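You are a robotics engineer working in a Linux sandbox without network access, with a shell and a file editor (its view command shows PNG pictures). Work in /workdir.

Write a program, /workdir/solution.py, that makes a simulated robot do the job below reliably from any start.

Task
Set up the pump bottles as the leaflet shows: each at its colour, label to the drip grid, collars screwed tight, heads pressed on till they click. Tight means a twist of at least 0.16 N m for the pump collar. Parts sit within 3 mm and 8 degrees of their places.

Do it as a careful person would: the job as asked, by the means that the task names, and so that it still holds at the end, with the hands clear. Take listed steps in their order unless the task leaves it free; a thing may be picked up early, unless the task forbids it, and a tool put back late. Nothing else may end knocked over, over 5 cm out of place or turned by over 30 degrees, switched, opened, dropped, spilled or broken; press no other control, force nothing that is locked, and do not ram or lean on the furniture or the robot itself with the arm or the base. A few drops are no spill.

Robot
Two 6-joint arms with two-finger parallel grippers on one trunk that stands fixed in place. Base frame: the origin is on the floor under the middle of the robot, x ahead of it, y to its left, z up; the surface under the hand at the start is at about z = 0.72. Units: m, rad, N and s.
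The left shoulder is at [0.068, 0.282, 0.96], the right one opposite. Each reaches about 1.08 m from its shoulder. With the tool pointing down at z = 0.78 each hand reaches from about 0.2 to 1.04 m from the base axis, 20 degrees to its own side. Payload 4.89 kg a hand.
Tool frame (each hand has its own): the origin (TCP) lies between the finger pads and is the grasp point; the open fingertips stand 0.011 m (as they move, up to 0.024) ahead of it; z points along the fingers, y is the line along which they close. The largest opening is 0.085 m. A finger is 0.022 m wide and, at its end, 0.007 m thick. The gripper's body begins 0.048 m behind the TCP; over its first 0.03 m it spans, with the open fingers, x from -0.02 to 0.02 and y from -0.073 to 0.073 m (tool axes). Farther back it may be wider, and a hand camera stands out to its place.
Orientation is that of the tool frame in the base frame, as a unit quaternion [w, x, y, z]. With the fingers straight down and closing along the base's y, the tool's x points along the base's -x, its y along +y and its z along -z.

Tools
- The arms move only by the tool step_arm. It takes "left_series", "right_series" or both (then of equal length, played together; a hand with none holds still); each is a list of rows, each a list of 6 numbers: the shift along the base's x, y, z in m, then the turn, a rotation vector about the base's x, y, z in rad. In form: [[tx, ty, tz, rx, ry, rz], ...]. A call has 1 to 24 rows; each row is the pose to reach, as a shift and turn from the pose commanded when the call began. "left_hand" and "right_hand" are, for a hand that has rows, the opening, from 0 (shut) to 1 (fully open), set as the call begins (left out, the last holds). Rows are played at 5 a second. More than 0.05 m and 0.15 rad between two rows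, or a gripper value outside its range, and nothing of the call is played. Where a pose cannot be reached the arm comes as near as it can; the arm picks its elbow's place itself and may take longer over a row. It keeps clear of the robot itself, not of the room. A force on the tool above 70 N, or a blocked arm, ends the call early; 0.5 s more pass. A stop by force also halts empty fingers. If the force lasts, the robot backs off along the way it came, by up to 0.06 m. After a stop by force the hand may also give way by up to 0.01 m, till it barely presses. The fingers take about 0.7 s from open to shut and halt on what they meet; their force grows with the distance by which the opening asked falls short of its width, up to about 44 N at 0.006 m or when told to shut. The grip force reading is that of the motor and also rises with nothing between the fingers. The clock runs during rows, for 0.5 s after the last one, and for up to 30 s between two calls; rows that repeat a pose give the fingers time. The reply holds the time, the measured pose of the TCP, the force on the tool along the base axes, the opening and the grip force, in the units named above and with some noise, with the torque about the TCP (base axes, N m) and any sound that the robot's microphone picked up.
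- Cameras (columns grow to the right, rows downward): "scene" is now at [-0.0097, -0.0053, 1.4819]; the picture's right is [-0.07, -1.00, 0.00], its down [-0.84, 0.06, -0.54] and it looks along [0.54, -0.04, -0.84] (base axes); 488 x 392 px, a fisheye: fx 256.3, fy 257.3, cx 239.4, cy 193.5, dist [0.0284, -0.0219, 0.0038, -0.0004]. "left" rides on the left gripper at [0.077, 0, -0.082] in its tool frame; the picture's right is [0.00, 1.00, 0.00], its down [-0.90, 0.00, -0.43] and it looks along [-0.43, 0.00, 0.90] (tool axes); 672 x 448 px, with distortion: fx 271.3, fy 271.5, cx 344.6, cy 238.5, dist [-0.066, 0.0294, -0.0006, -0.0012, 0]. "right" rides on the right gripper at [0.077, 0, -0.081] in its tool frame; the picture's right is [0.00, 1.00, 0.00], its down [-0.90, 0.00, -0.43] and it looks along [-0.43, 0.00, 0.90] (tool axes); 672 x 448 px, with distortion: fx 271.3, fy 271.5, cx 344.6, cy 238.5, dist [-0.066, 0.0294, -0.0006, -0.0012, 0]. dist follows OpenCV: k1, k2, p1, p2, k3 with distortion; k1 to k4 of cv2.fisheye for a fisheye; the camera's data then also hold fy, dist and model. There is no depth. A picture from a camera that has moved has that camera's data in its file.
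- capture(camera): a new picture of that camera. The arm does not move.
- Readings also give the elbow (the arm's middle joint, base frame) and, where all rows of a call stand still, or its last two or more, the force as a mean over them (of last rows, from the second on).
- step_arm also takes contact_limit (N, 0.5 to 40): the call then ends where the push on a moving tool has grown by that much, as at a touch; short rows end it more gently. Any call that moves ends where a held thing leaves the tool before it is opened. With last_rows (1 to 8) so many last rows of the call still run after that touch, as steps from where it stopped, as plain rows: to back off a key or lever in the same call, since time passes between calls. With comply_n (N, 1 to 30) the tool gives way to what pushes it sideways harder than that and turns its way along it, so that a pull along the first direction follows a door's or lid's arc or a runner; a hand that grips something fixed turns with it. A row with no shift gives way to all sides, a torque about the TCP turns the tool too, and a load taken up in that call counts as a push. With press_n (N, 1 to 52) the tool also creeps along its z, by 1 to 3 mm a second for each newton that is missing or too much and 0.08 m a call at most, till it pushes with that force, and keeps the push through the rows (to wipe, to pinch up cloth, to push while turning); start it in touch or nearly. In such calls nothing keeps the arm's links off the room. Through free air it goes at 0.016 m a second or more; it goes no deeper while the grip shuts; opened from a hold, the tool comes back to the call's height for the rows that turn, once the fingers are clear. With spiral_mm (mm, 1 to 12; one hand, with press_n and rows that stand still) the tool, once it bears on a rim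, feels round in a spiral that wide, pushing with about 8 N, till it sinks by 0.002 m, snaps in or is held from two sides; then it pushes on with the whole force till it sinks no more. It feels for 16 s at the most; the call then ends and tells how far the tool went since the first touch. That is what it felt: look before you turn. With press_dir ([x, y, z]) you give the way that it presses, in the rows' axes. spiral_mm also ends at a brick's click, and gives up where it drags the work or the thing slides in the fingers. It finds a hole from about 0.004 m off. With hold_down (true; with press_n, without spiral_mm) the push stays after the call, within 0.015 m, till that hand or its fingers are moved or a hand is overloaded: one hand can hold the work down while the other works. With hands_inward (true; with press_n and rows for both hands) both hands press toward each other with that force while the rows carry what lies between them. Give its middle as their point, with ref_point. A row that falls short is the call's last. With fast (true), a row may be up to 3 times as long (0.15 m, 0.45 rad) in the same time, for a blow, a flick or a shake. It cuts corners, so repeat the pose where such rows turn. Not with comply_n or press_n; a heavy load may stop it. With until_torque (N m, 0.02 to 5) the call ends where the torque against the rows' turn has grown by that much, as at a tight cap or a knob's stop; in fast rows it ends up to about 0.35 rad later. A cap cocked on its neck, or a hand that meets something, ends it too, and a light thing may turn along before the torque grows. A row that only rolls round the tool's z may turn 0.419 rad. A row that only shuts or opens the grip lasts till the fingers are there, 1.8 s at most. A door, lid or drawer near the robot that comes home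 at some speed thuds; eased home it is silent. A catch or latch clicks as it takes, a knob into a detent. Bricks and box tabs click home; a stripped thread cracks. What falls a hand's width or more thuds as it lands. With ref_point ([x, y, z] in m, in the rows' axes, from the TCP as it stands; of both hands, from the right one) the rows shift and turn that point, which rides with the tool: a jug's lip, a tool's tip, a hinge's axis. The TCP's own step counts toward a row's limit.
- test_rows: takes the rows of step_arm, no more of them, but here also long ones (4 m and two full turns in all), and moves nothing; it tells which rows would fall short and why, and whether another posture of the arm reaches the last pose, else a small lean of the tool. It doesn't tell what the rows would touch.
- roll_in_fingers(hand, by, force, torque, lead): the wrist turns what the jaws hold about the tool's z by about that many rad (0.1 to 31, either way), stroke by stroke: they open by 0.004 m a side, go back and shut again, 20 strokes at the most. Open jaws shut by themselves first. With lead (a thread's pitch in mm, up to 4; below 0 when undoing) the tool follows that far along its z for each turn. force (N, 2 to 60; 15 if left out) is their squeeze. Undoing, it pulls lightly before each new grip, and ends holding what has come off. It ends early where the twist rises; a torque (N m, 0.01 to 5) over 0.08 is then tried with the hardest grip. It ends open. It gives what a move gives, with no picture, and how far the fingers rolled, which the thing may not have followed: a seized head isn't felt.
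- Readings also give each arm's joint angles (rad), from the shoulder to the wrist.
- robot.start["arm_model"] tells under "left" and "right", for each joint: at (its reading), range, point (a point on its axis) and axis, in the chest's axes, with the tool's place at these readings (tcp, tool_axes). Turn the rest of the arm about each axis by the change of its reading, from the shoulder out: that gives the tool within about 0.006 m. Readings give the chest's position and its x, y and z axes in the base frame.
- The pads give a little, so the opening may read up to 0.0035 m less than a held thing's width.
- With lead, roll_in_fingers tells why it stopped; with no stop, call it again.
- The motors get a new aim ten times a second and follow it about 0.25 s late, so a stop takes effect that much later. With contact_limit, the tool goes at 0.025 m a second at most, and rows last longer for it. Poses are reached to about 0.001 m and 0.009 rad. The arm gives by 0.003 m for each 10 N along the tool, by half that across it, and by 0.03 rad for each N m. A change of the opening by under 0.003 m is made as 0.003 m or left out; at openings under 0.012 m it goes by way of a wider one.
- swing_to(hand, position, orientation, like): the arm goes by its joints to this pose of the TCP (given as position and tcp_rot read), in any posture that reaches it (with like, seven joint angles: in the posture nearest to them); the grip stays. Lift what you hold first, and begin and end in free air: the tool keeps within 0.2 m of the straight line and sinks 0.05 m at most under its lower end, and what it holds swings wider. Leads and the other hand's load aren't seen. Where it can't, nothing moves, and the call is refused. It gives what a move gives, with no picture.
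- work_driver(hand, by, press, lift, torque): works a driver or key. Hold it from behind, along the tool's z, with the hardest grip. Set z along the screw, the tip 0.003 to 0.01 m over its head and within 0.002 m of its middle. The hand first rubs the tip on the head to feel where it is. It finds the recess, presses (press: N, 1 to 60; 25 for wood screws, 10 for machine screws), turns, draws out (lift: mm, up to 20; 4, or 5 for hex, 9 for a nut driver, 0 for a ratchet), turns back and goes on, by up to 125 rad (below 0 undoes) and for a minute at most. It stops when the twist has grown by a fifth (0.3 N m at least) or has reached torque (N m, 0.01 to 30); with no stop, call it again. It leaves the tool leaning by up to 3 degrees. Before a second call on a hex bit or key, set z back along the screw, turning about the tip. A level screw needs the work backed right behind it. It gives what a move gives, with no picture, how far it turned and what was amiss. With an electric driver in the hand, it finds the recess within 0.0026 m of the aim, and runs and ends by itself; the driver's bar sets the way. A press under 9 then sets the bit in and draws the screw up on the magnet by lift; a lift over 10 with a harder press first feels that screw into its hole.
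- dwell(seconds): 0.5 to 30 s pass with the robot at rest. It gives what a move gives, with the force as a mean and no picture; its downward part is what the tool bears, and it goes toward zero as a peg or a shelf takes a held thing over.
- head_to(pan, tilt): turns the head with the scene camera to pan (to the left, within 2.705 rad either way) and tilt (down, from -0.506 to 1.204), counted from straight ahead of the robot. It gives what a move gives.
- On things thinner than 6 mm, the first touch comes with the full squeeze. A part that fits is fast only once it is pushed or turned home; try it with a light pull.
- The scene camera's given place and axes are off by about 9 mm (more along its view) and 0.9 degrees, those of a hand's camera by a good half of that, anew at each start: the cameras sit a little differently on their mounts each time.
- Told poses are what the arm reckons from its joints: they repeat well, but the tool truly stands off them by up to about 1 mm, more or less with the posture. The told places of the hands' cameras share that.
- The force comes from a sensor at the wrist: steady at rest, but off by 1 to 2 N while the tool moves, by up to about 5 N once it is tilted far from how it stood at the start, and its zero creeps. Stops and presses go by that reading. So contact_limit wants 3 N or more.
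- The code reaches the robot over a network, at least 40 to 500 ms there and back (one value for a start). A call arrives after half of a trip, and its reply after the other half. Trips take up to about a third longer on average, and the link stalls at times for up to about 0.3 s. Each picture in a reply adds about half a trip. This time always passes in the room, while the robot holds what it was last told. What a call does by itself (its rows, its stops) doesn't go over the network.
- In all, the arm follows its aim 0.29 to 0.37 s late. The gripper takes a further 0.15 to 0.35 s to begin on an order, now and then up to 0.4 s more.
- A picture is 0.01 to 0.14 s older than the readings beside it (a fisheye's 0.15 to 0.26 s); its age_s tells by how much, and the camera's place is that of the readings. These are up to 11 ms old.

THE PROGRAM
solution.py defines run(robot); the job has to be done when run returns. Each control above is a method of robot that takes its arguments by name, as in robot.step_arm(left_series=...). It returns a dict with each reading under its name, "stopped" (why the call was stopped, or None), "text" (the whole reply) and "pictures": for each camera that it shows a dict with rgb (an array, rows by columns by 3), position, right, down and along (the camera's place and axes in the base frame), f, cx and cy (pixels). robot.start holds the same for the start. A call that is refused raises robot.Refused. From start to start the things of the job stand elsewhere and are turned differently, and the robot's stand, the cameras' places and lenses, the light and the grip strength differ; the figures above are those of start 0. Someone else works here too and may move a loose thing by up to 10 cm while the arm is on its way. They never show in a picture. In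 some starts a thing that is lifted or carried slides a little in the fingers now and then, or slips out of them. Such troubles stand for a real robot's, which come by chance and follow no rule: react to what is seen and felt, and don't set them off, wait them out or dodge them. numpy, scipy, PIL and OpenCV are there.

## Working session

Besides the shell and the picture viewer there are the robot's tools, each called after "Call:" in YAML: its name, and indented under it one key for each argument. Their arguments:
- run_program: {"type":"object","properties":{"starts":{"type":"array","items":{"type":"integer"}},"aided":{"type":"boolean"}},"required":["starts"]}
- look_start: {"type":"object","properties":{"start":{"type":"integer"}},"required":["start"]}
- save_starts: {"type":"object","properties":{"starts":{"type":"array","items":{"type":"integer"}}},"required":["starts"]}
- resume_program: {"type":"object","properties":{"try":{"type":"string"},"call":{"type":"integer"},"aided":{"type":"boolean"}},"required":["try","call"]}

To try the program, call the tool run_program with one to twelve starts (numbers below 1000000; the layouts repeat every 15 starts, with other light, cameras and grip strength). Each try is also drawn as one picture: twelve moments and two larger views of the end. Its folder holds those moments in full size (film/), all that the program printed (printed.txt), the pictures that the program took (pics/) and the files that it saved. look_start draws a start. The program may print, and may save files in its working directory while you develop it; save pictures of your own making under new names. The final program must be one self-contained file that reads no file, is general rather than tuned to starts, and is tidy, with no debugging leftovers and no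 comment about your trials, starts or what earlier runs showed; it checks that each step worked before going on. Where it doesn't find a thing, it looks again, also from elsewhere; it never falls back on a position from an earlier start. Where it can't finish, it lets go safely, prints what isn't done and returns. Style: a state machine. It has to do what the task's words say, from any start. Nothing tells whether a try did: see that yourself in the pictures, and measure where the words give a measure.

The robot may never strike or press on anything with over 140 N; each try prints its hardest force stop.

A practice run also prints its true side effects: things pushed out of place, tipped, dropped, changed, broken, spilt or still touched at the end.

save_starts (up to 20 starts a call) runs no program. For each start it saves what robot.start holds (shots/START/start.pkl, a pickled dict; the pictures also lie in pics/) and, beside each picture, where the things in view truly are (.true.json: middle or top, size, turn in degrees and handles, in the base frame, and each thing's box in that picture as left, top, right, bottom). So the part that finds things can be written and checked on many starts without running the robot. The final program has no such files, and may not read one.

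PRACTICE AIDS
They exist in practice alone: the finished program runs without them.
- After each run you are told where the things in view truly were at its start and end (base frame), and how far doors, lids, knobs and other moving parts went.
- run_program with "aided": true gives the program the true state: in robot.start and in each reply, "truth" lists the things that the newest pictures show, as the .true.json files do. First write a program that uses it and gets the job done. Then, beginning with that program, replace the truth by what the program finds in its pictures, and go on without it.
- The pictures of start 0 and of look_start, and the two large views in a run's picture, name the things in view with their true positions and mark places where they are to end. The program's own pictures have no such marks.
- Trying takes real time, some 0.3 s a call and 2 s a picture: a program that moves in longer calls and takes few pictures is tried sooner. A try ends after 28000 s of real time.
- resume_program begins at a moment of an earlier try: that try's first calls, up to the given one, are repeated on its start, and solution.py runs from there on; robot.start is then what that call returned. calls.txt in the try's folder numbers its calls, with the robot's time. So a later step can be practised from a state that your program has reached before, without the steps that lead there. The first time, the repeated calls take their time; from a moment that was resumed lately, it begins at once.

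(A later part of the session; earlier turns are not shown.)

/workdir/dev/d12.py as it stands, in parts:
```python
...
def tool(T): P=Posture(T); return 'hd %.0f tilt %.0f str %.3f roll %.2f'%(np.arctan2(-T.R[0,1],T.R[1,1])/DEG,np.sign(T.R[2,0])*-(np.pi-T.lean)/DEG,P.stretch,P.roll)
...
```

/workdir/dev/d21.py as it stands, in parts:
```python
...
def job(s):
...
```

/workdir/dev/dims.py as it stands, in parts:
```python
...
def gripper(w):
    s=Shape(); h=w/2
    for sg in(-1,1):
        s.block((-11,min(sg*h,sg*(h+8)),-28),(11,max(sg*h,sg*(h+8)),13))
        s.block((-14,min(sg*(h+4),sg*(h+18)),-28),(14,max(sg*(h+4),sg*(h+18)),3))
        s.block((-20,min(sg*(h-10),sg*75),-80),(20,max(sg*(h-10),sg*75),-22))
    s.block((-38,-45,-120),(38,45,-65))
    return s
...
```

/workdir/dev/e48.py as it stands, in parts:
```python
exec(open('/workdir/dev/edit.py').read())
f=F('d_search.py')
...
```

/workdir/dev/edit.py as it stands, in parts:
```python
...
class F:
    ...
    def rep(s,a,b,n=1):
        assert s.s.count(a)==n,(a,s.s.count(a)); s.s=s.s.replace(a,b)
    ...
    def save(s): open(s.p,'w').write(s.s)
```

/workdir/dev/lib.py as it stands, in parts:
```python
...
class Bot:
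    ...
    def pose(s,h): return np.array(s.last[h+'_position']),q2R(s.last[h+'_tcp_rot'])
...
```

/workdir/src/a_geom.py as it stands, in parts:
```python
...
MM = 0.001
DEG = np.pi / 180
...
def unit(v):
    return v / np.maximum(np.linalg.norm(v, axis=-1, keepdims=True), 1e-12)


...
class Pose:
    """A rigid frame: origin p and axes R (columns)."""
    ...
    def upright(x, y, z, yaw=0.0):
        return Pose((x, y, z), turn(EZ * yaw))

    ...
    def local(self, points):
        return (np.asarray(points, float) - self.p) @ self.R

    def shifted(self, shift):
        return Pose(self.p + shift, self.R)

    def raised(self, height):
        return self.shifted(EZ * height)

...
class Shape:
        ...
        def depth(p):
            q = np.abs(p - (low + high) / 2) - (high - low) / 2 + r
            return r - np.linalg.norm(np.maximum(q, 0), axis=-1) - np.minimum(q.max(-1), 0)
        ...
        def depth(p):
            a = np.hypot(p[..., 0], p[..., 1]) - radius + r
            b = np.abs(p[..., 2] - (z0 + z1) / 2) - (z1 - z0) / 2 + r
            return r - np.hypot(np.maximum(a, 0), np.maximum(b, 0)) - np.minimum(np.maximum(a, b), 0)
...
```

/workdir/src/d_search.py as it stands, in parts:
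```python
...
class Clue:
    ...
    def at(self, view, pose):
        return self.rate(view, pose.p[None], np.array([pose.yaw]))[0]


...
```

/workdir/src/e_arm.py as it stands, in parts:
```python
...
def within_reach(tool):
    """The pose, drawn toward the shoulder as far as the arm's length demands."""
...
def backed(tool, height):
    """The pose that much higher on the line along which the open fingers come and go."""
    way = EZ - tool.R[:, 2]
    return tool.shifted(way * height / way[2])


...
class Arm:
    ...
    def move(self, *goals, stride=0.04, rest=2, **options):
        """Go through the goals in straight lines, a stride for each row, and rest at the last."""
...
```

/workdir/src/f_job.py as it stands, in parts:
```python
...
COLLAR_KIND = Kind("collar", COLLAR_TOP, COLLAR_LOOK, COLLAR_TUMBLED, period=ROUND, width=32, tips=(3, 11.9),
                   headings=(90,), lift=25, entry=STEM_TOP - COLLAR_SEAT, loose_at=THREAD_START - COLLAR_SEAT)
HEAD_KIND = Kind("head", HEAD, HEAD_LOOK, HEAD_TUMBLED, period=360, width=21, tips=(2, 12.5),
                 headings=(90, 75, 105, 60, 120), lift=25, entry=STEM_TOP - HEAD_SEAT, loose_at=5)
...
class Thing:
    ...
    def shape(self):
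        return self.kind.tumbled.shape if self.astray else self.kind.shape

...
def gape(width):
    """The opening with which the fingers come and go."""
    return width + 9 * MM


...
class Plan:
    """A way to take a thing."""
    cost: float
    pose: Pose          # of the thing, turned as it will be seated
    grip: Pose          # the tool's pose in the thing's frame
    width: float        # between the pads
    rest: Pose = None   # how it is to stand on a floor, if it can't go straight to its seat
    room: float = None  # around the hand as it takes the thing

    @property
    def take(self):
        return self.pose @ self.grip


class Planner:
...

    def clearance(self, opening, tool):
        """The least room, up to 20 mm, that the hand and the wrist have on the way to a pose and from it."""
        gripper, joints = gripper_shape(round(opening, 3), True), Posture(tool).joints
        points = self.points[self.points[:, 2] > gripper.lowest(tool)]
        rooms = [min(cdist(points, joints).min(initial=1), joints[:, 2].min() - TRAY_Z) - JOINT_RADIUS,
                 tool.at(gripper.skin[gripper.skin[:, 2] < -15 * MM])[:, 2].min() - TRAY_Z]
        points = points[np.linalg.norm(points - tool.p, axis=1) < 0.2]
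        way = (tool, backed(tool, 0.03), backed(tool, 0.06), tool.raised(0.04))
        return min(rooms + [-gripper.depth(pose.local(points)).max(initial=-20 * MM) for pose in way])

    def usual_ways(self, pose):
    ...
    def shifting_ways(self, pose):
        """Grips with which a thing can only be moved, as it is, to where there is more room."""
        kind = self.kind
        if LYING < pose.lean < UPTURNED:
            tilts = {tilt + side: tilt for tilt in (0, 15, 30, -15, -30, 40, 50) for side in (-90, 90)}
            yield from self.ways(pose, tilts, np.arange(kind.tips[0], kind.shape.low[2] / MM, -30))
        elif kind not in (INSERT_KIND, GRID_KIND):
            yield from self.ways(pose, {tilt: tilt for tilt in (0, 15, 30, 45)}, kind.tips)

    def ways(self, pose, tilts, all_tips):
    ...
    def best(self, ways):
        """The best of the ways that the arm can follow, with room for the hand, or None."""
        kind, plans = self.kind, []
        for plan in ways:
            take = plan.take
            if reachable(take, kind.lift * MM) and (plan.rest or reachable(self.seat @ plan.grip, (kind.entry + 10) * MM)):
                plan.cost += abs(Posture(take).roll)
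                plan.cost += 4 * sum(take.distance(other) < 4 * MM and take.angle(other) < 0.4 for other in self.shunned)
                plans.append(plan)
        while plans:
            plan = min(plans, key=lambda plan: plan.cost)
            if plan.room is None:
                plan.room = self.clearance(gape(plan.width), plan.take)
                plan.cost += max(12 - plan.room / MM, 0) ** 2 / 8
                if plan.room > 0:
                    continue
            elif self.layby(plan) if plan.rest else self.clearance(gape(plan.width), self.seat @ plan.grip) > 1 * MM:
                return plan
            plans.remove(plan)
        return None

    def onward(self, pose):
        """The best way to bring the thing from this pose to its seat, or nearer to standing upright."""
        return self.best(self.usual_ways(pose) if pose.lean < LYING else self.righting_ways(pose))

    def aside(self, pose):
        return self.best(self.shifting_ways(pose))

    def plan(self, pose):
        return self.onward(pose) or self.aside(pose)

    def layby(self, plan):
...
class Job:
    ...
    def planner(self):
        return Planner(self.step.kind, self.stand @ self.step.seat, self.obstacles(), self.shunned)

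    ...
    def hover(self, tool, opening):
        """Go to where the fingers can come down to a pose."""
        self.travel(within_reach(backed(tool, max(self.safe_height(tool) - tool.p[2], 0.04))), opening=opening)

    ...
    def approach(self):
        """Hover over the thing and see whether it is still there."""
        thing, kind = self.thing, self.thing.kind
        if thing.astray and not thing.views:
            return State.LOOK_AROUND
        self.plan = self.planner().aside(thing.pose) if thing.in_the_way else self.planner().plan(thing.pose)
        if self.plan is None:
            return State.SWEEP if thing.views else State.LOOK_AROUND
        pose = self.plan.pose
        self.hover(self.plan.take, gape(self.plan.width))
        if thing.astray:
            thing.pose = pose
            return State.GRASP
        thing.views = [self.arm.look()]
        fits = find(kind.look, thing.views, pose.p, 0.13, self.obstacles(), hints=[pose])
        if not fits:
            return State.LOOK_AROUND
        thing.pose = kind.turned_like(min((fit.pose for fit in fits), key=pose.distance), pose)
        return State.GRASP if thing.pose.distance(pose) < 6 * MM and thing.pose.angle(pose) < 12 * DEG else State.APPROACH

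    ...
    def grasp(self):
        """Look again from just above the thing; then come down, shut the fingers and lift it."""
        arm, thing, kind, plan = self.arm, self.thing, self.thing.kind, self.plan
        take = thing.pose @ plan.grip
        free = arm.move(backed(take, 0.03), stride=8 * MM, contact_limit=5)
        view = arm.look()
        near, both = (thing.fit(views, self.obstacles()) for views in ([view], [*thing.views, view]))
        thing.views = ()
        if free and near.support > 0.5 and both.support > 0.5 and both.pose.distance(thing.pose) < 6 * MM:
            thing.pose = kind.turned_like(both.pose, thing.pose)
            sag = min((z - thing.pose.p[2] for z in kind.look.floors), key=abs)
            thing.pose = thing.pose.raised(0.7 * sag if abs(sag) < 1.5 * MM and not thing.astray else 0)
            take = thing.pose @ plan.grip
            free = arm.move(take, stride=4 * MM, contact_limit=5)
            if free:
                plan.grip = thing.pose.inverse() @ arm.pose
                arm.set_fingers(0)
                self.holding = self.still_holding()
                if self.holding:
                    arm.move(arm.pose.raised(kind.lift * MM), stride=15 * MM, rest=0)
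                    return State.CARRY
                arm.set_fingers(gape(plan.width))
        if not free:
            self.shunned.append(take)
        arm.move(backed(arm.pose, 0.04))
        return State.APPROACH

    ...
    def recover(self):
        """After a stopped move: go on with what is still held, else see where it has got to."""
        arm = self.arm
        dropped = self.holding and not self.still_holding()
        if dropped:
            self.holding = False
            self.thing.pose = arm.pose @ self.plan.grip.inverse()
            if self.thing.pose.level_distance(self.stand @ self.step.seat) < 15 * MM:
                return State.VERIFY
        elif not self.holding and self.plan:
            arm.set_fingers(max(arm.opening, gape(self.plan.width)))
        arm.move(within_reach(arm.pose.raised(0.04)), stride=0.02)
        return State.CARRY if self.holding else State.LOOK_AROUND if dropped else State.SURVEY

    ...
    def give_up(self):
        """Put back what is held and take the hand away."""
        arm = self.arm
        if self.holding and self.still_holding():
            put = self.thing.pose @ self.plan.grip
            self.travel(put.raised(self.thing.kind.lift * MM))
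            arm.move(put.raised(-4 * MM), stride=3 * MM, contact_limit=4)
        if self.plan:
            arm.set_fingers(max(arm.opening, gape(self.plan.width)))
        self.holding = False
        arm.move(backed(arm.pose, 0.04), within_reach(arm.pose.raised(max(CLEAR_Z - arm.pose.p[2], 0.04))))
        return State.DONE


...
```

```bash
cd /workdir && cat src/c_view.py src/d_search.py
```

```text
# ----------------------------------------------------------------------------------------------
# Pictures, and fitting shapes to their edges
# ----------------------------------------------------------------------------------------------

def told_pose(picture):
    axes = np.column_stack([picture["right"], picture["down"], picture["along"]])
    return Pose(picture["position"], Rotation.from_matrix(axes).as_matrix())


class View:
    """A picture of a hand camera. The mount is the camera's true pose in its told pose."""

    def __init__(self, picture, mount, screens=()):
        self.rgb = np.asarray(picture["rgb"], np.float32)
        gain = np.clip(195 / max(np.percentile(self.rgb.mean(-1), 90), 1), 1, 3)
        self.smooth = cv2.GaussianBlur(self.rgb * np.float32(gain), (0, 0), 0.6)
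        self.told = told_pose(picture)
        self.camera = self.told @ mount
        self.focal = np.array([picture["f"], picture["fy"]])
        self.centre = np.array([picture["cx"], picture["cy"]])
        self.dist = np.array(picture["dist"], float)
        self.size = np.array(self.rgb.shape[1::-1])
        self.screens = list(screens)

    @property
    def mount(self):
        return self.told.inverse() @ self.camera

    @cached_property
    def features(self):
        """Maps of how teal, purple, orange, blue, colourless and dark the picture is."""
        level = np.log(self.smooth + 8)
        red, blue = level[..., 0] - level[..., 1], level[..., 2] - level[..., 1]
        maps = {"teal": ramp(-red - np.maximum(blue, 0), 0.18, 0.5),
                "purple": ramp(np.minimum(2 * red, blue), 0.12, 0.32),
                "orange": ramp(np.minimum(1.5 * red, -blue), 0.42, 0.58),
                "blue": ramp(np.minimum(-red, 1.3 * blue), 0.08, 0.18),
                "grey": 1 - ramp(np.hypot(red, blue), 0.1, 0.25),
                "dark": -level.mean(-1)}
        maps["vivid"] = np.max([maps[colour] for colour in COLOURS], axis=0)
        return maps

    def feature(self, name, points):
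        return self.sample(self.project(points), self.features[name])

    def without(self, things):
        """This view with nothing counted as grey where these things or its own screens show."""
        kept = np.ones(self.rgb.shape[:2], np.float32)
        for shape, pose in (*self.screens, *things):
            points = pose.at(shape.skin)
            points = points[self.inside(self.project(points), -20)]
            radii = self.focal[0] * shape.grain / np.linalg.norm(points - self.camera.p, axis=1)
            for pixel, radius in zip(np.rint(self.project(points)).astype(int).tolist(), radii):
                cv2.circle(kept, pixel, round(radius), 0, cv2.FILLED)
        view = copy(self)
        view.features = {**self.features, "grey": kept * self.features["grey"]}
        return view

    def patchiness(self, name, points, size):
        """How much a feature stands out at these points as a patch of about this size."""
        spread = size * self.focal[0] / (self.camera.p[2] - points[:, 2].mean())
        inner, outer = (cv2.GaussianBlur(self.features[name], (0, 0), share * spread) for share in (0.3, 1.0))
        pixels = self.project(points)
        return self.sample(pixels, inner - outer) * self.inside(pixels)

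    def project(self, points, camera=None):
        local = (camera or self.camera).local(points)
        xy = np.clip(local[..., :2] / np.maximum(local[..., 2:], 1e-4), -3, 3)
        x, y = xy[..., 0], xy[..., 1]
        k1, k2, p1, p2, k3 = self.dist
        r2 = x * x + y * y
        gain = 1 + r2 * (k1 + r2 * (k2 + r2 * k3))
        bent = np.stack([x * gain + 2 * p1 * x * y + p2 * (r2 + 2 * x * x),
                         y * gain + 2 * p2 * x * y + p1 * (r2 + 2 * y * y)], -1)
        return bent * self.focal + self.centre

    def inside(self, pixels, border=3):
        return np.all((pixels >= border) & (pixels <= self.size - 1 - border), axis=-1)

    def sample(self, pixels, image=None):
        image = self.smooth if image is None else image
        flat = np.asarray(pixels, np.float32).reshape(-1, 2)
        padded = np.resize(flat, (len(flat) // 1024 + 1, 1024, 2))
        values = cv2.remap(image, padded, None, cv2.INTER_LINEAR, borderMode=cv2.BORDER_REPLICATE)
        return values.reshape(-1, *image.shape[2:])[:len(flat)].reshape(*pixels.shape[:-1], *image.shape[2:])

    def sees(self, points, screens=()):
        """Which points lie in the picture with none of the known things before them."""
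        seen = self.inside(self.project(points))
        for shape, pose in (*self.screens, *screens):
            seen &= ~shape.hides(pose.local(points), pose.local(self.camera.p), 1.2 * MM)
        return seen

    def outline(self, shape, pose, screens=()):
        """The shape's visible edge points (own frame), their pixels and the edges' normals there."""
        points, tangents = shape.edges(pose.local(self.camera.p))
        keep = self.sees(pose.at(points), screens)
        points, tangents = points[keep], tangents[keep]
        pixels = self.project(pose.at(points))
        along = unit(self.project(pose.at(points + tangents * 1e-4)) - pixels)
        return points, pixels, along[:, ::-1] * (1, -1)

    def find_edges(self, pixels, normals, reach):
        """Offset of the best edge within reach of each pixel along its normal, and its strength."""
        offsets = np.arange(-reach - 1.5, reach + 1.6, 0.5)
        along = normals[:, ::-1] * (1, -1)
        line = pixels[:, None] + offsets[:, None] * normals[:, None]
        profile = sum(self.sample(line + side * along[:, None]) for side in (-1.2, 0, 1.2)) / 3
        slope = np.linalg.norm(profile[:, 2:] - profile[:, :-2], axis=-1)
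        before, here, after = slope[:, :-2], slope[:, 1:-1], slope[:, 2:]
        offsets = offsets[2:-2]
        worth = np.where((here >= before) & (here > after), np.sqrt(here), 0) * np.exp(-0.7 * (offsets / reach) ** 2)
        best = np.arange(len(pixels)), worth.argmax(1)
        curve = np.minimum(before[best] - 2 * here[best] + after[best], -1e-6)
        found = offsets[best[1]] + 0.25 * (before[best] - after[best]) / curve
        strength = np.where(worth[best] > 0, here[best], 0)
        return np.where(strength > 0, found, 0), strength


@dataclass
class Fit:
    """Outcome of a fit: the pose, how many edge points were expected and the share that was found."""
    pose: Pose
    count: int
    support: float

    @property
    def evidence(self):
        return self.count * (self.support - 0.35)


def fit_shape(shape, pose, views, freedoms, reaches=(5, 3, 2, 1.5), screens=(), mount_spread=None):
    """Move a shape within its freedoms until its edges lie on those of the pictures.

    With mount_spread the camera's mount is fitted along with it and the views are updated.
    """
    freedoms = np.array(freedoms)
    n = len(freedoms)
    amounts = np.zeros(n + (0 if mount_spread is None else 6))
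    first_mount = views[0].mount

    def poses(x):
        if mount_spread is None:
            return pose.twisted(x[:n] @ freedoms), first_mount
        change = x[n:] * mount_spread
        return pose.twisted(x[:n] @ freedoms), first_mount @ Pose(change[:3], turn(change[3:]))

    def misses(x, matches):
        placed, mount = poses(x)
        return np.concatenate([np.sum((view.project(placed.at(points), view.told @ mount) - found) * normals, 1)
                               for view, points, normals, found in matches])

    for reach in reaches:
        matches, strengths = [], []
        for view in views:
            points, pixels, normals = view.outline(shape, poses(amounts)[0], screens)
            if len(points):
                offsets, strength = view.find_edges(pixels, normals, reach)
                matches.append((view, points, normals, pixels + offsets[:, None] * normals))
                strengths.append(strength)
        if not matches:
            return Fit(pose, 0, 0.0)
        strength = np.concatenate(strengths)
        trust = np.clip((strength - 3) / 20, 0, 1)
        miss = misses(amounts, matches)
        slopes = np.column_stack([(misses(amounts + 1e-3 * e, matches) - miss) / 1e-3 for e in np.eye(len(amounts))])
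        step = np.zeros(len(amounts))
        for scale in reach * np.array([0.8, 0.6, 0.4, 0.3, 0.25, 0.25]):
            weights = trust / (1 + ((miss + slopes @ step) / scale) ** 2) ** 2
            step = -np.linalg.solve(slopes.T * weights @ slopes + np.eye(len(step)), slopes.T * weights @ miss + amounts)
        amounts = amounts + step
        if mount_spread is not None:
            for view in views:
                view.camera = view.told @ poses(amounts)[1]
    found = (np.abs(misses(amounts, matches)) < 0.8) & (strength > 7)
    return Fit(poses(amounts)[0], len(found), found.mean())


# ----------------------------------------------------------------------------------------------
# Finding things: spotted by their colours, then placed by their edges
# ----------------------------------------------------------------------------------------------

RANDOM = np.random.default_rng(0)
FLOORS = (TRAY_Z, TABLE_Z)
QUARTER_TURNS = tuple(Pose().spun(k * np.pi / 2) for k in (1, 2, 3))
BAR_SHIFTS = tuple(Pose((k * BAR_PITCH * MM, 0, 0)) for k in (-2, -1, 1, 2))


def ring(radius, z, count=8):
    angle = np.arange(count) * 2 * np.pi / count
    return [(radius * np.cos(a), radius * np.sin(a), z) for a in angle]


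def dots(xs, ys, zs):
    return list(lattice(xs, ys, zs))


class Clue:
    """A feature that is stronger, by about the full amount, at some points of a thing than at others (mm)."""

    def __init__(self, feature, inside, outside, full, needed=True):
        self.feature, self.least = feature, -np.inf if needed else 0.4
        self.points = np.array(inside + outside) * MM
        self.weights = np.r_[np.ones(len(inside)) / len(inside), -np.ones(len(outside)) / max(len(outside), 1)] / full

    def rate(self, view, origins, yaws):
        ratings, (x, y, z) = np.zeros(len(origins)), self.points.T
        for first in range(0, len(origins), 2000):
            batch = slice(first, first + 2000)
            c, s = np.cos(yaws[batch, None]), np.sin(yaws[batch, None])
            points = origins[batch, None] + np.stack([c * x - s * y, s * x + c * y, 0 * c + z], -1)
            ratings[batch] = view.feature(self.feature, points) @ self.weights
        return np.clip(ratings, self.least, 1.5)

    def at(self, view, pose):
        return self.rate(view, pose.p[None], np.array([pose.yaw]))[0]


@dataclass(eq=False)
class Look:
    """How a thing looks. Its first clue doesn't depend on how it is turned."""
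    shape: Shape
    clues: list
    yaws: range         # degrees: the turns that look different
    floors: tuple       # the heights at which it stands in a tray and outside
    support: float      # the share of its edges that must be found
    spacing: float      # how near two of them can stand
    lookalikes: tuple = ()  # other poses, in its own frame, that are easily taken for the true one
    reaches: tuple = (5, 3, 2, 1.5)     # pixels: how far from where it was spotted its edges are sought
    grain: float = 2 * MM   # between the places at which it is sought
    telltales: tuple = ()   # clues that tell it from its lookalikes, beside its edges
    flaws: tuple = ()       # clues that show only if it isn't upright

    def merit(self, fit, views):
        return fit.evidence + sum(60 * clue.at(view, fit.pose) for clue in self.telltales for view in views)

    def flawed(self, fit, views, screens):
        return any(clue.at(view, fit.pose) > 1 for clue in self.flaws for view in views
                   if view.sees(fit.pose.at(clue.points), screens).all())


def bottle_look(colour):
    label = Clue("grey", dots((-13, 13), -22.7, (48, 64, 80)), dots((-20, 20), -22.7, (48, 64, 80)), 0.5, needed=False)
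    return Look(BOTTLE, [
        Clue(colour, ring(17, 98), ring(42, 98), 0.7),
        Clue("vivid", ring(14, 3), [], 0.8),
        Clue("dark", ring(3, 114, 4), ring(10, 114), 0.3, needed=False),
        Clue(colour, dots((-19, 0, 19), (-19, 19), 98) + dots((-19, 19), 0, 98),
             dots((-28, 28), (-12, 12), 98) + dots((-12, 12), (-28, 28), 98), 0.6),
        label], range(0, 360, 6), FLOORS, 0.5, 40 * MM, QUARTER_TURNS, telltales=(label,))


TABS = [dots((x - 14, x, x + 14), (1, 3), STAND_TOP) for x in POCKET_X]
STAND_LOOK = Look(STAND, [
    Clue("vivid", ring(2, STAND_TOP, 3), ring(27, STAND_TOP, 6), 0.7),
    *[Clue("vivid", tab, dots((x - 27, x + 27), 2, STAND_TOP) + dots(x, -22, STAND_TOP), 0.8)
      for tab, x in zip(TABS, POCKET_X)],
    Clue("dark", dots(POCKET_X, (22, 42), STAND_TOP), dots(POCKET_X, (-38, -48), STAND_FLOOR), 0.3, needed=False)],
    range(0, 360, 2), (TABLE_Z,), 0.55, 130 * MM, reaches=(8, 5, 3, 2, 1.5))
GRID_LOOK = Look(GRID, [
    Clue("grey", ring(10, 14, 4), ring(45, 14), 0.7),
    Clue("grey", dots(range(-80, 81, 40), (-13, 13), 14), dots(range(-80, 81, 40), (-27, 27), 10), 0.9),
    *[Clue("grey", dots(side * np.array([86, 90, 93]), (-8, 8), 14),
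           dots(side * np.array([98, 101, 105]), (-8, 8), 10), 0.8) for side in (-1, 1)]],
    range(0, 180, 3), FLOORS, 0.55, 100 * MM, BAR_SHIFTS, telltales=(
        Clue("dark", *(dots(np.array([-a, 1 - a, a - 1, a]) * BAR_PITCH, (-8, 0, 8), 13.8) for a in (9.5, 9)), 1),))
INSERT_LOOK = Look(INSERT_TOP, [
    Clue("grey", ring(9, 2), ring(16, 0), 0.8),
    Clue("grey", dots(0, 0, (15, 28)), [], 0.9),
    Clue("dark", ring(16, 0), ring(3, 3, 3) + ring(1, 28, 3), 0.3)], range(1), (RACK_Z,), 0.55, 22 * MM)
COLLAR_LOOK = Look(COLLAR_TOP, [
    Clue("dark", ring(3.5, 17, 4), ring(11.3, 17), 1.4),
    Clue("grey", ring(11.3, 17), ring(23, 10), 0.6)], range(1), FLOORS, 0.6, 28 * MM)
HEAD_LOOK = Look(HEAD, [
    Clue("dark", ring(7, 13, 6), ring(20, 9), 0.7),
    Clue("dark", ring(18, 13, 12), ring(7, 13, 6) + ring(26, 13, 6), -0.3),
    Clue("grey", ring(6, 14, 6), ring(20, 9), 0.7),
    Clue("dark", dots(0, (-17, -21, -25), 13), dots((-8, 8), (-17, -21, -25), 13), 0.6)],
    range(0, 360, 6), FLOORS, 0.68, 20 * MM, flaws=(Clue("dark", ring(1.5, 17, 4), ring(7, 17), 0.55),))
TRAY_LOOK = Look(TRAY, [
    Clue("blue", ring(105, 4, 12), ring(200, 0, 12), 0.8),
    *[Clue("blue", dots(side * 110, (-120, -40, 40, 120), 8), dots(side * 130, (-120, -40, 40, 120), 8), 0.8)
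      for side in (-1, 1)],
    Clue("blue", dots((-100, 0, 100), (-130, 130), 8), dots((-100, 0, 100), (-150, 150), 8), 0.8)],
    range(0, 180, 3), (TABLE_Z,), 0.4, 200 * MM, reaches=(8, 5, 3, 2, 1.5), grain=6 * MM)
LEAFLET_LOOK = Look(LEAFLET, [
    Clue("grey", ring(2, 14, 3), ring(45, 14, 12), 0.5),
    Clue("grey", dots(range(-200, 201, 50), 5, 9), dots(range(-200, 201, 50), -12, 0), 0.9),
    *[Clue("grey", dots(side * 203, 8, 14) + dots(side * 203, 23, 40), dots(side * 222, (5, 20), 0), 0.9)
      for side in (-1, 1)]],
    range(0, 360, 3), (TABLE_Z,), 0.4, 400 * MM, reaches=(8, 5, 3, 2, 1.5), grain=8 * MM)


def standing(pose, spread=4 * MM, height=0.4 * MM):
    """The freedoms of a thing that stands upright."""
    return [slide(EX, spread), slide(EY, spread), slide(EZ, height), swing(EZ, pose.p, 8 * DEG)]


def adrift(pose):
    """The freedoms of a thing as seen by a camera whose own pose is in doubt."""
    return standing(pose, 8 * MM, 8 * MM) + [swing(axis, pose.p, 1 * DEG) for axis in (EX, EY)]


def places(centre, radius, grain, heights):
    offsets = np.arange(-radius, radius, grain)
    points = lattice(offsets, offsets, heights)
    return points[np.hypot(points[:, 0], points[:, 1]) < radius] + (centre[0], centre[1], 0)


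def spot(look, view, centre, radius, screens, most=5):
    """The places within a circle at which a picture's colours best suit a thing, with their scores."""
    origins = places(centre, radius, look.grain, look.floors[0])
    middle = EZ * look.clues[0].points[0, 2]
    origins = origins[view.inside(view.project(origins + middle), 8)]
    yaws, score = np.zeros(len(origins)), np.ones(len(origins))
    for number, clue in enumerate(look.clues):
        if number == 1:
            best = np.argsort(-score)[:3000]
            best = np.repeat(best[view.sees(origins[best] + middle, screens)], len(look.yaws))
            origins, score, yaws = origins[best], score[best], np.resize(look.yaws, len(best)) * DEG
        rating = clue.rate(view, origins, yaws)
        origins, yaws, score = (a[rating > 0.3] for a in (origins, yaws, score * rating))
    spots = []
    while len(score) and len(spots) < most:
        best = score.argmax()
        spots.append((score[best], Pose.upright(*origins[best], yaws[best])))
        apart = np.linalg.norm(origins - origins[best], axis=1) > 15 * MM
        apart |= np.abs(wrap(yaws - yaws[best])) > 150 * DEG
        origins, yaws, score = origins[apart], yaws[apart], score[apart]
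    return spots


def distinct(fits, support, shape, spacing):
    """The well supported fits, the surest first, and only one for each thing."""
    found = []
    for fit in sorted(fits, key=lambda fit: -fit.evidence):
        middle = fit.pose.at(shape.middle)
        if fit.support > support and all(np.linalg.norm(other.pose.at(shape.middle) - middle) > spacing for other in found):
            found.append(fit)
    return found


def find(look, views, centre, radius, screens=(), hints=(), freedoms=standing):
    """All things of one look within a circle, the surest first. Hints are poses to try in any case."""
    def fit(pose):
        return fit_shape(look.shape, pose, views, freedoms(pose), look.reaches, screens)

    def best_alike(first):
        alike = [first] + [fit(first.pose @ other) for other in look.lookalikes]
        return max(alike, key=lambda other: look.merit(other, views))

    def grounded(pose):
        in_tray = any(shape is TRAY and (np.abs(tray.local(pose.p)) < TRAY.high)[:2].all() for shape, tray in screens)
        return pose.raised(look.floors[0 if in_tray else -1] - pose.p[2])

    fits = []
    spots = sorted((s for view in views for s in spot(look, view, centre, radius, screens)), key=lambda s: -s[0])
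    for pose in [*hints, *(grounded(pose) for _, pose in spots[:16])]:
        if not any(other.pose.distance(pose) < 4 * MM and other.support > look.support + 0.1 for other in fits):
            first = fit(pose)
            if first.evidence > 0:
                best = best_alike(first)
                if best.count > 40 and not look.flawed(best, views, screens):
                    fits.append(best if best is first else best_alike(best))
    return distinct(fits, look.support, look.shape, look.spacing)


@dataclass(eq=False)
class Tumbled:
    """How a thing looks that may have fallen. Angles are in degrees."""
    shape: Shape
    feature: str
    thickness: float
    rests: list         # the ways in which it can lie: how far its axis leans, and its spin about that axis
    lookalikes: tuple
    mirrors: bool = False   # only its upper side shows its own colour
    support: float = 0.74

    @cached_property
    def probes(self):
        """Points within the shape and just around it, from its middle."""
        points = RANDOM.uniform(self.shape.low - 6 * MM, self.shape.high + 6 * MM, (30000, 3))
        depth = self.shape.depth(points)
        return [points[where][:150] - self.shape.middle
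                for where in (np.abs(depth - 1.5 * MM) < MM, np.abs(depth + 4 * MM) < 2 * MM)]

    def rate(self, views, middles, turns):
        """How well each pose lies on the thing's colour, or on white, and how little of that colour is left around it."""
        inner, outer = (points @ turns.swapaxes(1, 2) + middles[:, None] for points in self.probes)
        if self.mirrors:
            inner = np.take_along_axis(inner, np.argsort(-inner[..., 2:], 1)[:, :30], 1)
        return sum(1.6 * np.maximum(view.feature(self.feature, inner), 0.7 * view.feature("grey", inner)).mean(1)
                   - view.feature(self.feature, outer).mean(1) for view in views)

    def climb(self, views, patch, rest):
        """From poses scattered over a patch, vary the best ones less and less; gives a rating and a pose."""
        middles = RANDOM.choice(patch, 500)
        turns = Rotation.from_euler("ZYZ", [(yaw, *rest) for yaw in np.linspace(0, 360, 500)], degrees=True)
        for spread in (1, 0.8, 0.6, 0.4, 0.3, 0.2, 0):
            ratings = self.rate(views, middles, turns.as_matrix())
            best = np.argsort(-ratings)[:10].repeat(15)
            middles = middles[best] + RANDOM.normal(0, spread * self.thickness / 7, (150, 3))
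            turns = Rotation.from_rotvec(RANDOM.normal(0, spread * np.array([0.07, 0.07, 0.2]), (150, 3))) * turns[best]
        return ratings.max(), Pose(middles[0], turns[0].as_matrix()) @ Pose(-self.shape.middle)

    def spot(self, views, centre, radius, screens):
        """Poses that suit the patches of its colour that no known thing accounts for."""
        views = [view.without([thing for thing in screens if thing[0] not in (STAND, TRAY, RACK)]) for view in views]
        middles = places(centre, radius, radius / 80, np.arange(TABLE_Z + 7 * MM, RACK_Z, 4 * MM))
        score = np.sort([view.patchiness(self.feature, middles, self.thickness) for view in views], 0)[:-1].sum(0)
        middles = middles[np.argsort(-score)[:40000]]
        for shape, pose in screens:
            middles = middles[shape.depth(pose.local(middles)) < -4 * MM]
        spots = []
        for _ in range(8):
            near = np.linalg.norm(middles - middles[:1], axis=1) < np.linalg.norm(self.shape.high - self.shape.middle)
            patch, middles = middles[near], middles[~near]
            spots += [self.climb(views, patch[:len(patch) // 4 + 1], rest) for rest in self.rests if len(patch)]
        return [pose for _, pose in sorted(spots, key=lambda rated: -rated[0])[:12]]

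    def freedoms(self, pose):
        slides = [slide(axis, 3 * MM) for axis in np.eye(3)]
        return slides + [swing(axis, pose.at(self.shape.middle), 8 * DEG) for axis in pose.R.T]

    def fit(self, pose, views, screens, reaches=(5, 3, 2, 1.5)):
        return fit_shape(self.shape, pose, views, self.freedoms(pose), reaches, screens)

    def fit_level(self, pose, views, screens):
        """A fit that keeps its lean."""
        return fit_shape(self.shape, pose, views, standing(Pose(pose.at(self.shape.middle)), height=1 * MM), screens=screens)

    def fit_resting(self, middle, views, screens):
        """The best fit of the thing at rest on a floor, with its middle about over a point."""
        fits = []
        for rest, yaw, floor in itertools.product(self.rests, range(0, 360, 20), FLOORS):
            pose = Pose(middle, Rotation.from_euler("ZYZ", (yaw, *rest), degrees=True).as_matrix()) @ Pose(-self.shape.middle)
            fits.append(self.fit_level(pose.raised(floor - self.shape.lowest(pose)), views, screens))
        return self.fit_level(max(fits, key=lambda fit: fit.evidence).pose, views, screens)

    def settle(self, fit, views, screens):
        """Try poses near a fit, and those that look like it, for as long as that brings a gain."""
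        last = -np.inf
        while fit.evidence > last + 8:
            last = fit.evidence
            poses = [fit.pose.twisted(nudge) for nudge in RANDOM.normal(0, 1.5, (8, 6)) @ self.freedoms(fit.pose)]
            poses += [fit.pose @ other for other in self.lookalikes]
            middle = Pose(self.shape.middle)
            poses += [(fit.pose @ middle).spun(angle * DEG) @ middle.inverse() for angle in range(30, 360, 30)]
            fit = max([fit] + [self.fit(pose, views, screens) for pose in poses], key=lambda other: other.evidence)
        return fit

    def rests_on(self, pose, things):
        """Whether it touches a floor or one of these things."""
        skin = pose.at(self.shape.skin)
        gaps = [-shape.depth(other.local(skin)).max() for shape, other in things]
        return -8 * MM < min(gaps + [skin[:, 2].min() - TRAY_Z]) < 4 * MM

    def find(self, views, centre, radius, screens, hints=()):
        poses = (*hints, *self.spot(views, centre, radius, screens))
        fits = sorted((self.fit(pose, views, screens, (8, 5, 3, 2, 1.5)) for pose in poses), key=lambda fit: -fit.evidence)
        resting = distinct(fits, 0.3, self.shape, self.thickness)[:3] if self.mirrors else []
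        fits = [self.settle(fit, views, screens) for fit in fits[:4]]
        fits += [self.fit_resting(fit.pose.at(self.shape.middle), views, screens) for fit in resting]
        return distinct([fit for fit in fits if self.rests_on(fit.pose, screens)], self.support, self.shape, self.thickness)


def upturned(shape):
    """A thing's pose, in its own frame, when turned on its head about its y axis."""
    return Pose(EZ * shape.high[2], turn(EY * np.pi))


def bottle_tumbled(colour):
    end_for_end = Pose(EZ * 98.2 * MM, turn(EY * np.pi))
    return Tumbled(BOTTLE, colour, 45 * MM, [(0, 0), (70, 0), (90, 0), (110, 0)], (*QUARTER_TURNS, end_for_end))


GRID_TUMBLED = Tumbled(GRID, "grey", 36 * MM, [(0, 0), (12, 0), (15, 90)], BAR_SHIFTS)
INSERT_TUMBLED = Tumbled(INSERT, "grey", 16 * MM, [(40, 0), (65, 0), (83, 0), (97, 0), (115, 0)], ())
COLLAR_TUMBLED = Tumbled(COLLAR, "grey", 28 * MM, [(0, 0), (90, 0), (180, 0)], (upturned(COLLAR),),
                         mirrors=True, support=0.6)
HEAD_TUMBLED = Tumbled(HEAD, "grey", 20 * MM, [(0, 0), (90, 16), (90, 164), (180, 0)], (upturned(HEAD),))


def calibrate_mount(views, stand):
    """Correct the views' mount so that the stand shows in one place from all of them; gives the stand's fit."""
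    spread = np.array([5 * MM, 5 * MM, 9 * MM, DEG, DEG, DEG])
    marks = np.array(dots((-100, 0, 100), 55, STAND_TOP) + dots((-100, 100), -55, STAND_FLOOR)) * MM
    sightings = [(view, view.project(fit.pose.at(marks))) for view in views
                 for fit in find(STAND_LOOK, [view], stand.p, 40 * MM, freedoms=adrift)[:1] if fit.support > 0.7]
    if len(sightings) < 3:
        return Fit(stand, 0, 0.0)

    def poses(x):
        return Pose(x[:3], turn(x[3:6])), stand.shifted((x[6], x[7], 0)).spun(x[8])

    def misses(x):
        mount, placed = poses(x)
        return np.r_[np.ravel([view.project(placed.at(marks), view.told @ mount) - seen for view, seen in sightings]),
                     x[:6] / spread]

    mount, stand = poses(least_squares(misses, np.zeros(9), loss="soft_l1", x_scale=0.01).x)
    for view in views:
        view.camera = view.told @ mount
    return fit_shape(STAND, stand, views, standing(stand), (3, 2, 1.5, 1.5), mount_spread=spread)
```

```bash
cd /workdir && cat dev/edit.py; cat dev/d21.py; cat dev/dragh.py; cp -r src backup/src_046
```

```text
import re
class F:
    def __init__(s,p): s.p='/workdir/src/'+p; s.s=open(s.p).read()
    def rep(s,a,b,n=1):
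        assert s.s.count(a)==n,(a,s.s.count(a)); s.s=s.s.replace(a,b)
    def method(s,name,new):
        m=re.search(r'(    @staticmethod\n|    @property\n)?    def %s\(.*?(?=\n    def |\n    @|\n    # ----|\n\ndef |\n\n@|\n\n[A-Zc])'%name,s.s,re.S); assert m,name
        s.s=s.s[:m.start()]+new+s.s[m.end()+(0 if new else 1):]
    def func(s,name,new):
        m=re.search(r'^def %s\(.*?(?=\n\n\n)'%name,s.s,re.S|re.M); assert m,name
        s.s=s.s[:m.start()]+new.rstrip('\n')+s.s[m.end():]
    def save(s): open(s.p,'w').write(s.s)
exec(open('/workdir/dev/base.py').read()); exec(open('/workdir/src/f_job.py').read())
def world(s):
    T={}
    for f in sorted(glob.glob(f'/workdir/shots/{s}/pics/*.true.json')):
        for t in json.load(open(f))['things']: T[(t['name'],tuple(t['centre']))]=t
    return list(T.values())
def job(s):
    j=Job.__new__(Job); j.visits=Counter(); j.furniture=[]; j.holes=[]; j.loose=[]; j.shunned=[]; j.holding=False; j.thing=None
    j.steps=leaflet_steps(COLOURS)
    for t in world(s):
        n=t['name']; P=lambda z,dy=0: Pose.upright(*t['centre'][:2],z,(t['yaw']+dy)*DEG)
        if 'stand' in n: j.stand=P(0.72)
        elif 'leaflet' in n: j.furniture.append((LEAFLET,P(0.72)@Pose((0,-0.0765,0))))
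        elif 'tray' in n: j.furniture.append((TRAY,P(0.72,0 if t['size'][0]<t['size'][1] else 90)))
        elif n.endswith('bottle'): j.loose.append(Thing(BOTTLE_KINDS[n.split()[0]],P(0.724)))
        elif 'grid' in n: j.loose.append(Thing(GRID_KIND,P(0.724)))
        elif 'insert' in n: j.loose.append(Thing(INSERT_KIND,P(0.813))); j.holes.append(j.loose[-1].pose.p)
        elif 'collar' in n: j.loose.append(Thing(COLLAR_KIND,P(0.724)))
        elif 'head' in n: j.loose.append(Thing(HEAD_KIND,P(0.724)@Pose((0,0.009,0))))
    return j
if __name__=='__main__':
  for s in map(int,sys.argv[2:]):
    j=job(s); grid=[t for t in j.loose if t.kind is GRID_KIND][0]
    mid=np.mean([t.pose.p for t in j.loose if t.kind.shape is BOTTLE],0); n=grid.pose.R[:,1]; d=(mid-grid.pose.p)@n; n=n*np.sign(d)
    grid.pose=grid.pose.shifted(n*(abs(d)-0.0406-float(sys.argv[1])*MM))
    out=[len(j.furniture),len(j.loose)]; t0=time.time()
    for k in range(4):
        j.step,j.thing=j.steps[0],grid
        p=j.planner().plan(grid.pose)
        if p: out.append('take cost %.0f'%p.cost); break
        if j.planner().sweep(grid.shape,grid.pose): out.append('sweep'); break
        if j.make_room() is not State.APPROACH: out.append('FAIL'); break
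        p=j.planner().aside(j.thing.pose); l=j.planner().layby(p); out.append((j.thing.kind.name,(j.thing.pose.p[:2]*1e3).round().tolist(),(l.p[:2]*1e3).round().tolist())); j.thing.pose=l
    print(s,'%.0fs'%(time.time()-t0),out,flush=True)


# ---- dev: first push the grid up to the bottles
_ap,_ch=Job.approach,Job.choose; _seen=set()
def _approach(s):
    k=s.thing.kind
    if k in _seen or k is not GRID_KIND: return _ap(s)
    st=_ap(s)
    if st is not State.GRASP: return st
    _seen.add(k)
    gap,sweeps={0:(6,1),1:(6,1),2:(8,0),3:(8,0)}[int(np.argmin(np.abs(np.array([706,724,710,767])-s.stand.p[0]*1e3)))]
    _say('HARNESS',gap,sweeps)
    mid=np.mean([t.pose.p for t in s.loose if t.kind.shape is BOTTLE],0); n=s.thing.pose.R[:,1]; d=(mid-s.thing.pose.p)@n; n=n*np.sign(d)
    start=Pose(s.thing.pose.p-n*0.0335+EZ*0.004,tool_axes(np.arctan2(n[1],n[0])+np.pi/2))@Pose(-EZ*fingertip(0))
    start=Pose(s.thing.pose.p-n*0.0335+EZ*0.004+EZ*0.005,tool_axes(np.arctan2(n[1],n[0]),25*DEG))@Pose(-EZ*fingertip(0))
    end=start.shifted(n*(abs(d)-0.0406-gap*MM+0.0044))
    keep=Planner.sweep; Planner.sweep=lambda *a:(start,end)
    try: return s.sweep()
    finally: Planner.sweep=keep if sweeps else lambda *a:None
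Job.approach=_approach
Job.choose=lambda s: State.DONE if all(t.done for t in s.steps[:4]) else _ch(s)
```

```bash
cd /workdir && cat > dev/e49.py <<'EOF'
exec(open('/workdir/dev/edit.py').read())
f=F('f_job.py')
f.rep('''    room: float = None  # around the hand as it takes the thing
''','''    leeway: float = 0   # the level shift that brings it out from under the rack
    room: float = None  # around the hand as it takes the thing
''')
f.rep('''    def clearance(self, opening, tool):
''','''    def clearance(self, opening, tool, leeway=0):
''')
f.rep('''        points = points[np.linalg.norm(points - tool.p, axis=1) < 0.2]
        way = (tool, backed(tool, 0.03), backed(tool, 0.06), tool.raised(0.04))
        return min(rooms + [-gripper.depth(pose.local(points)).max(initial=-20 * MM) for pose in way])
''','''        points, out = points[np.linalg.norm(points - tool.p, axis=1) < 0.2], tool.shifted(leeway)
        way = (tool, backed(tool, 0.015).shifted(leeway / 2), backed(out, 0.03), backed(out, 0.06),
               out.raised(0.04), out.raised(0.08))
        return min(rooms + [-gripper.depth(pose.local(points)).max(initial=-20 * MM) for pose in way])

    def covered(self, shape, pose):
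        """Whether something stands in the way of lifting a thing straight up."""
        skin = pose.at(shape.skin)
        above = self.points[self.points[:, 2] > skin[:, 2].max() + 30 * MM]
        return cdist(above[:, :2], skin[:, :2]).min(initial=1) < 3 * MM
''')
f.rep('''{tilt: tilt for tilt in (0, 15, 30, 45)}, kind.tips)
''','''{tilt: tilt for tilt in (0, 15, 30, 45, 55)}, kind.tips)

    def ducking_ways(self, pose):
        """Slanting grips with which a thing can be drawn out from under the rack."""
        for plan in self.shifting_ways(pose):
            slant = plan.take.R[:, 2] * (1, 1, 0)
            if np.linalg.norm(slant) > 0.4:
                yield replace(plan, leeway=-unit(slant) * 60 * MM)
''')
f.rep("self.clearance(gape(plan.width), plan.take)\n","self.clearance(gape(plan.width), plan.take, plan.leeway)\n")
f.rep('''        return self.onward(pose) or self.aside(pose)
''','''        lifting = None if self.covered(self.kind.tumbled.shape, pose) else self.onward(pose) or self.aside(pose)
        return lifting or self.best(self.ducking_ways(pose))
''')
f.rep("self.hover(self.plan.take, gape(self.plan.width))","self.hover(self.plan.take.shifted(self.plan.leeway), gape(self.plan.width))")
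f.rep("free = arm.move(backed(take, 0.03), stride=8","free = arm.move(backed(take, 0.03).shifted(plan.leeway), stride=8")
f.rep("arm.move(arm.pose.raised(kind.lift * MM), stride=15 * MM, rest=0)","arm.move(arm.pose.raised(kind.lift * MM).shifted(plan.leeway), stride=15 * MM, rest=0)")
f.rep('''            self.shunned.append(take)
        arm.move(backed(arm.pose, 0.04))
''','''            self.shunned.append(take)
        arm.move(backed(arm.pose, 0.04).shifted(plan.leeway))
''')
f.rep("arm.move(within_reach(arm.pose.raised(0.04)), stride=0.02)","arm.move(within_reach(arm.pose.raised(0.04).shifted(self.plan.leeway if self.plan else 0)), stride=0.02)")
f.rep("put = self.thing.pose @ self.plan.grip\n            self.travel","put = self.thing.pose.shifted(self.plan.leeway) @ self.plan.grip\n            self.travel")
f.save()
EOF
python3 dev/e49.py && cat > dev/d30.py <<'EOF'
# planner with a collar at places across the rack line
__name__='x'; exec(open('/workdir/dev/d21.py').read())
for s in map(int,sys.argv[1:]):
    j=job(s)
    if not j.rack(): print(s,'no rack'); continue
    rack=j.rack()[0][1]; cols=[t for t in j.loose if t.kind is COLLAR_KIND]
    side=np.sign(rack.local(cols[0].pose.p)[1])
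    for st in j.steps[:7]: st.done=True
    j.loose=[t for t in j.loose if t.kind in (COLLAR_KIND,HEAD_KIND)]
    j.step,j.thing=j.steps[9],cols[0]
    for along in (-60,0,60):
      out=[]
      for across in (45,30,15,0,-14):
        p=rack.at((along*MM,side*across*MM,0)); j.thing.pose=Pose.upright(p[0],p[1],0.724)
        t0=time.time(); pl=j.planner().plan(j.thing.pose)
        out.append('%d:%s(%.0fs)'%(across,pl and '%s t%.0f r%.0f'%('duck' if np.any(pl.leeway) else 'aside' if pl.rest else 'usual',180-pl.take.lean/DEG,pl.room*1e3),time.time()-t0))
      print(s,along,' | '.join(out),flush=True)
EOF
ls shots; python3 dev/d30.py 0 1 2 3
```

```text
0
1
10
11
12
13
14
2
3
4
5
6
7
8
9
0 -60 45:usual t5 r11(0s) | 30:duck t30 r5(3s) | 15:None(3s) | 0:None(2s) | -14:None(2s)
0 0 45:usual t5 r10(0s) | 30:duck t30 r11(1s) | 15:duck t30 r9(1s) | 0:duck t45 r6(2s) | -14:None(2s)
0 60 45:usual t5 r11(0s) | 30:duck t30 r2(2s) | 15:None(2s) | 0:duck t30 r1(2s) | -14:None(2s)
1 -60 45:usual t5 r11(0s) | 30:duck t30 r5(4s) | 15:None(3s) | 0:None(3s) | -14:None(3s)
1 0 45:usual t5 r11(0s) | 30:duck t30 r12(1s) | 15:duck t30 r10(1s) | 0:duck t45 r6(2s) | -14:None(2s)
1 60 45:usual t5 r11(0s) | 30:duck t30 r3(2s) | 15:None(2s) | 0:duck t30 r1(2s) | -14:None(2s)
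2 -60 45:usual t30 r1(8s) | 30:None(3s) | 15:None(3s) | 0:None(3s) | -14:None(3s)
2 0 45:usual t40 r4(6s) | 30:duck t45 r3(3s) | 15:duck t30 r3(3s) | 0:duck t45 r4(2s) | -14:None(2s)
2 60 45:usual t5 r10(0s) | 30:duck t30 r4(3s) | 15:None(2s) | 0:None(2s) | -14:None(2s)
3 -60 45:usual t10 r12(1s) | 30:duck t30 r4(4s) | 15:None(4s) | 0:None(3s) | -14:None(3s)
3 0 45:usual t10 r12(1s) | 30:duck t30 r17(1s) | 15:duck t30 r6(3s) | 0:duck t45 r1(3s) | -14:None(2s)
3 60 45:usual t10 r12(1s) | 30:duck t30 r2(3s) | 15:None(2s) | 0:None(2s) | -14:None(2s)
```

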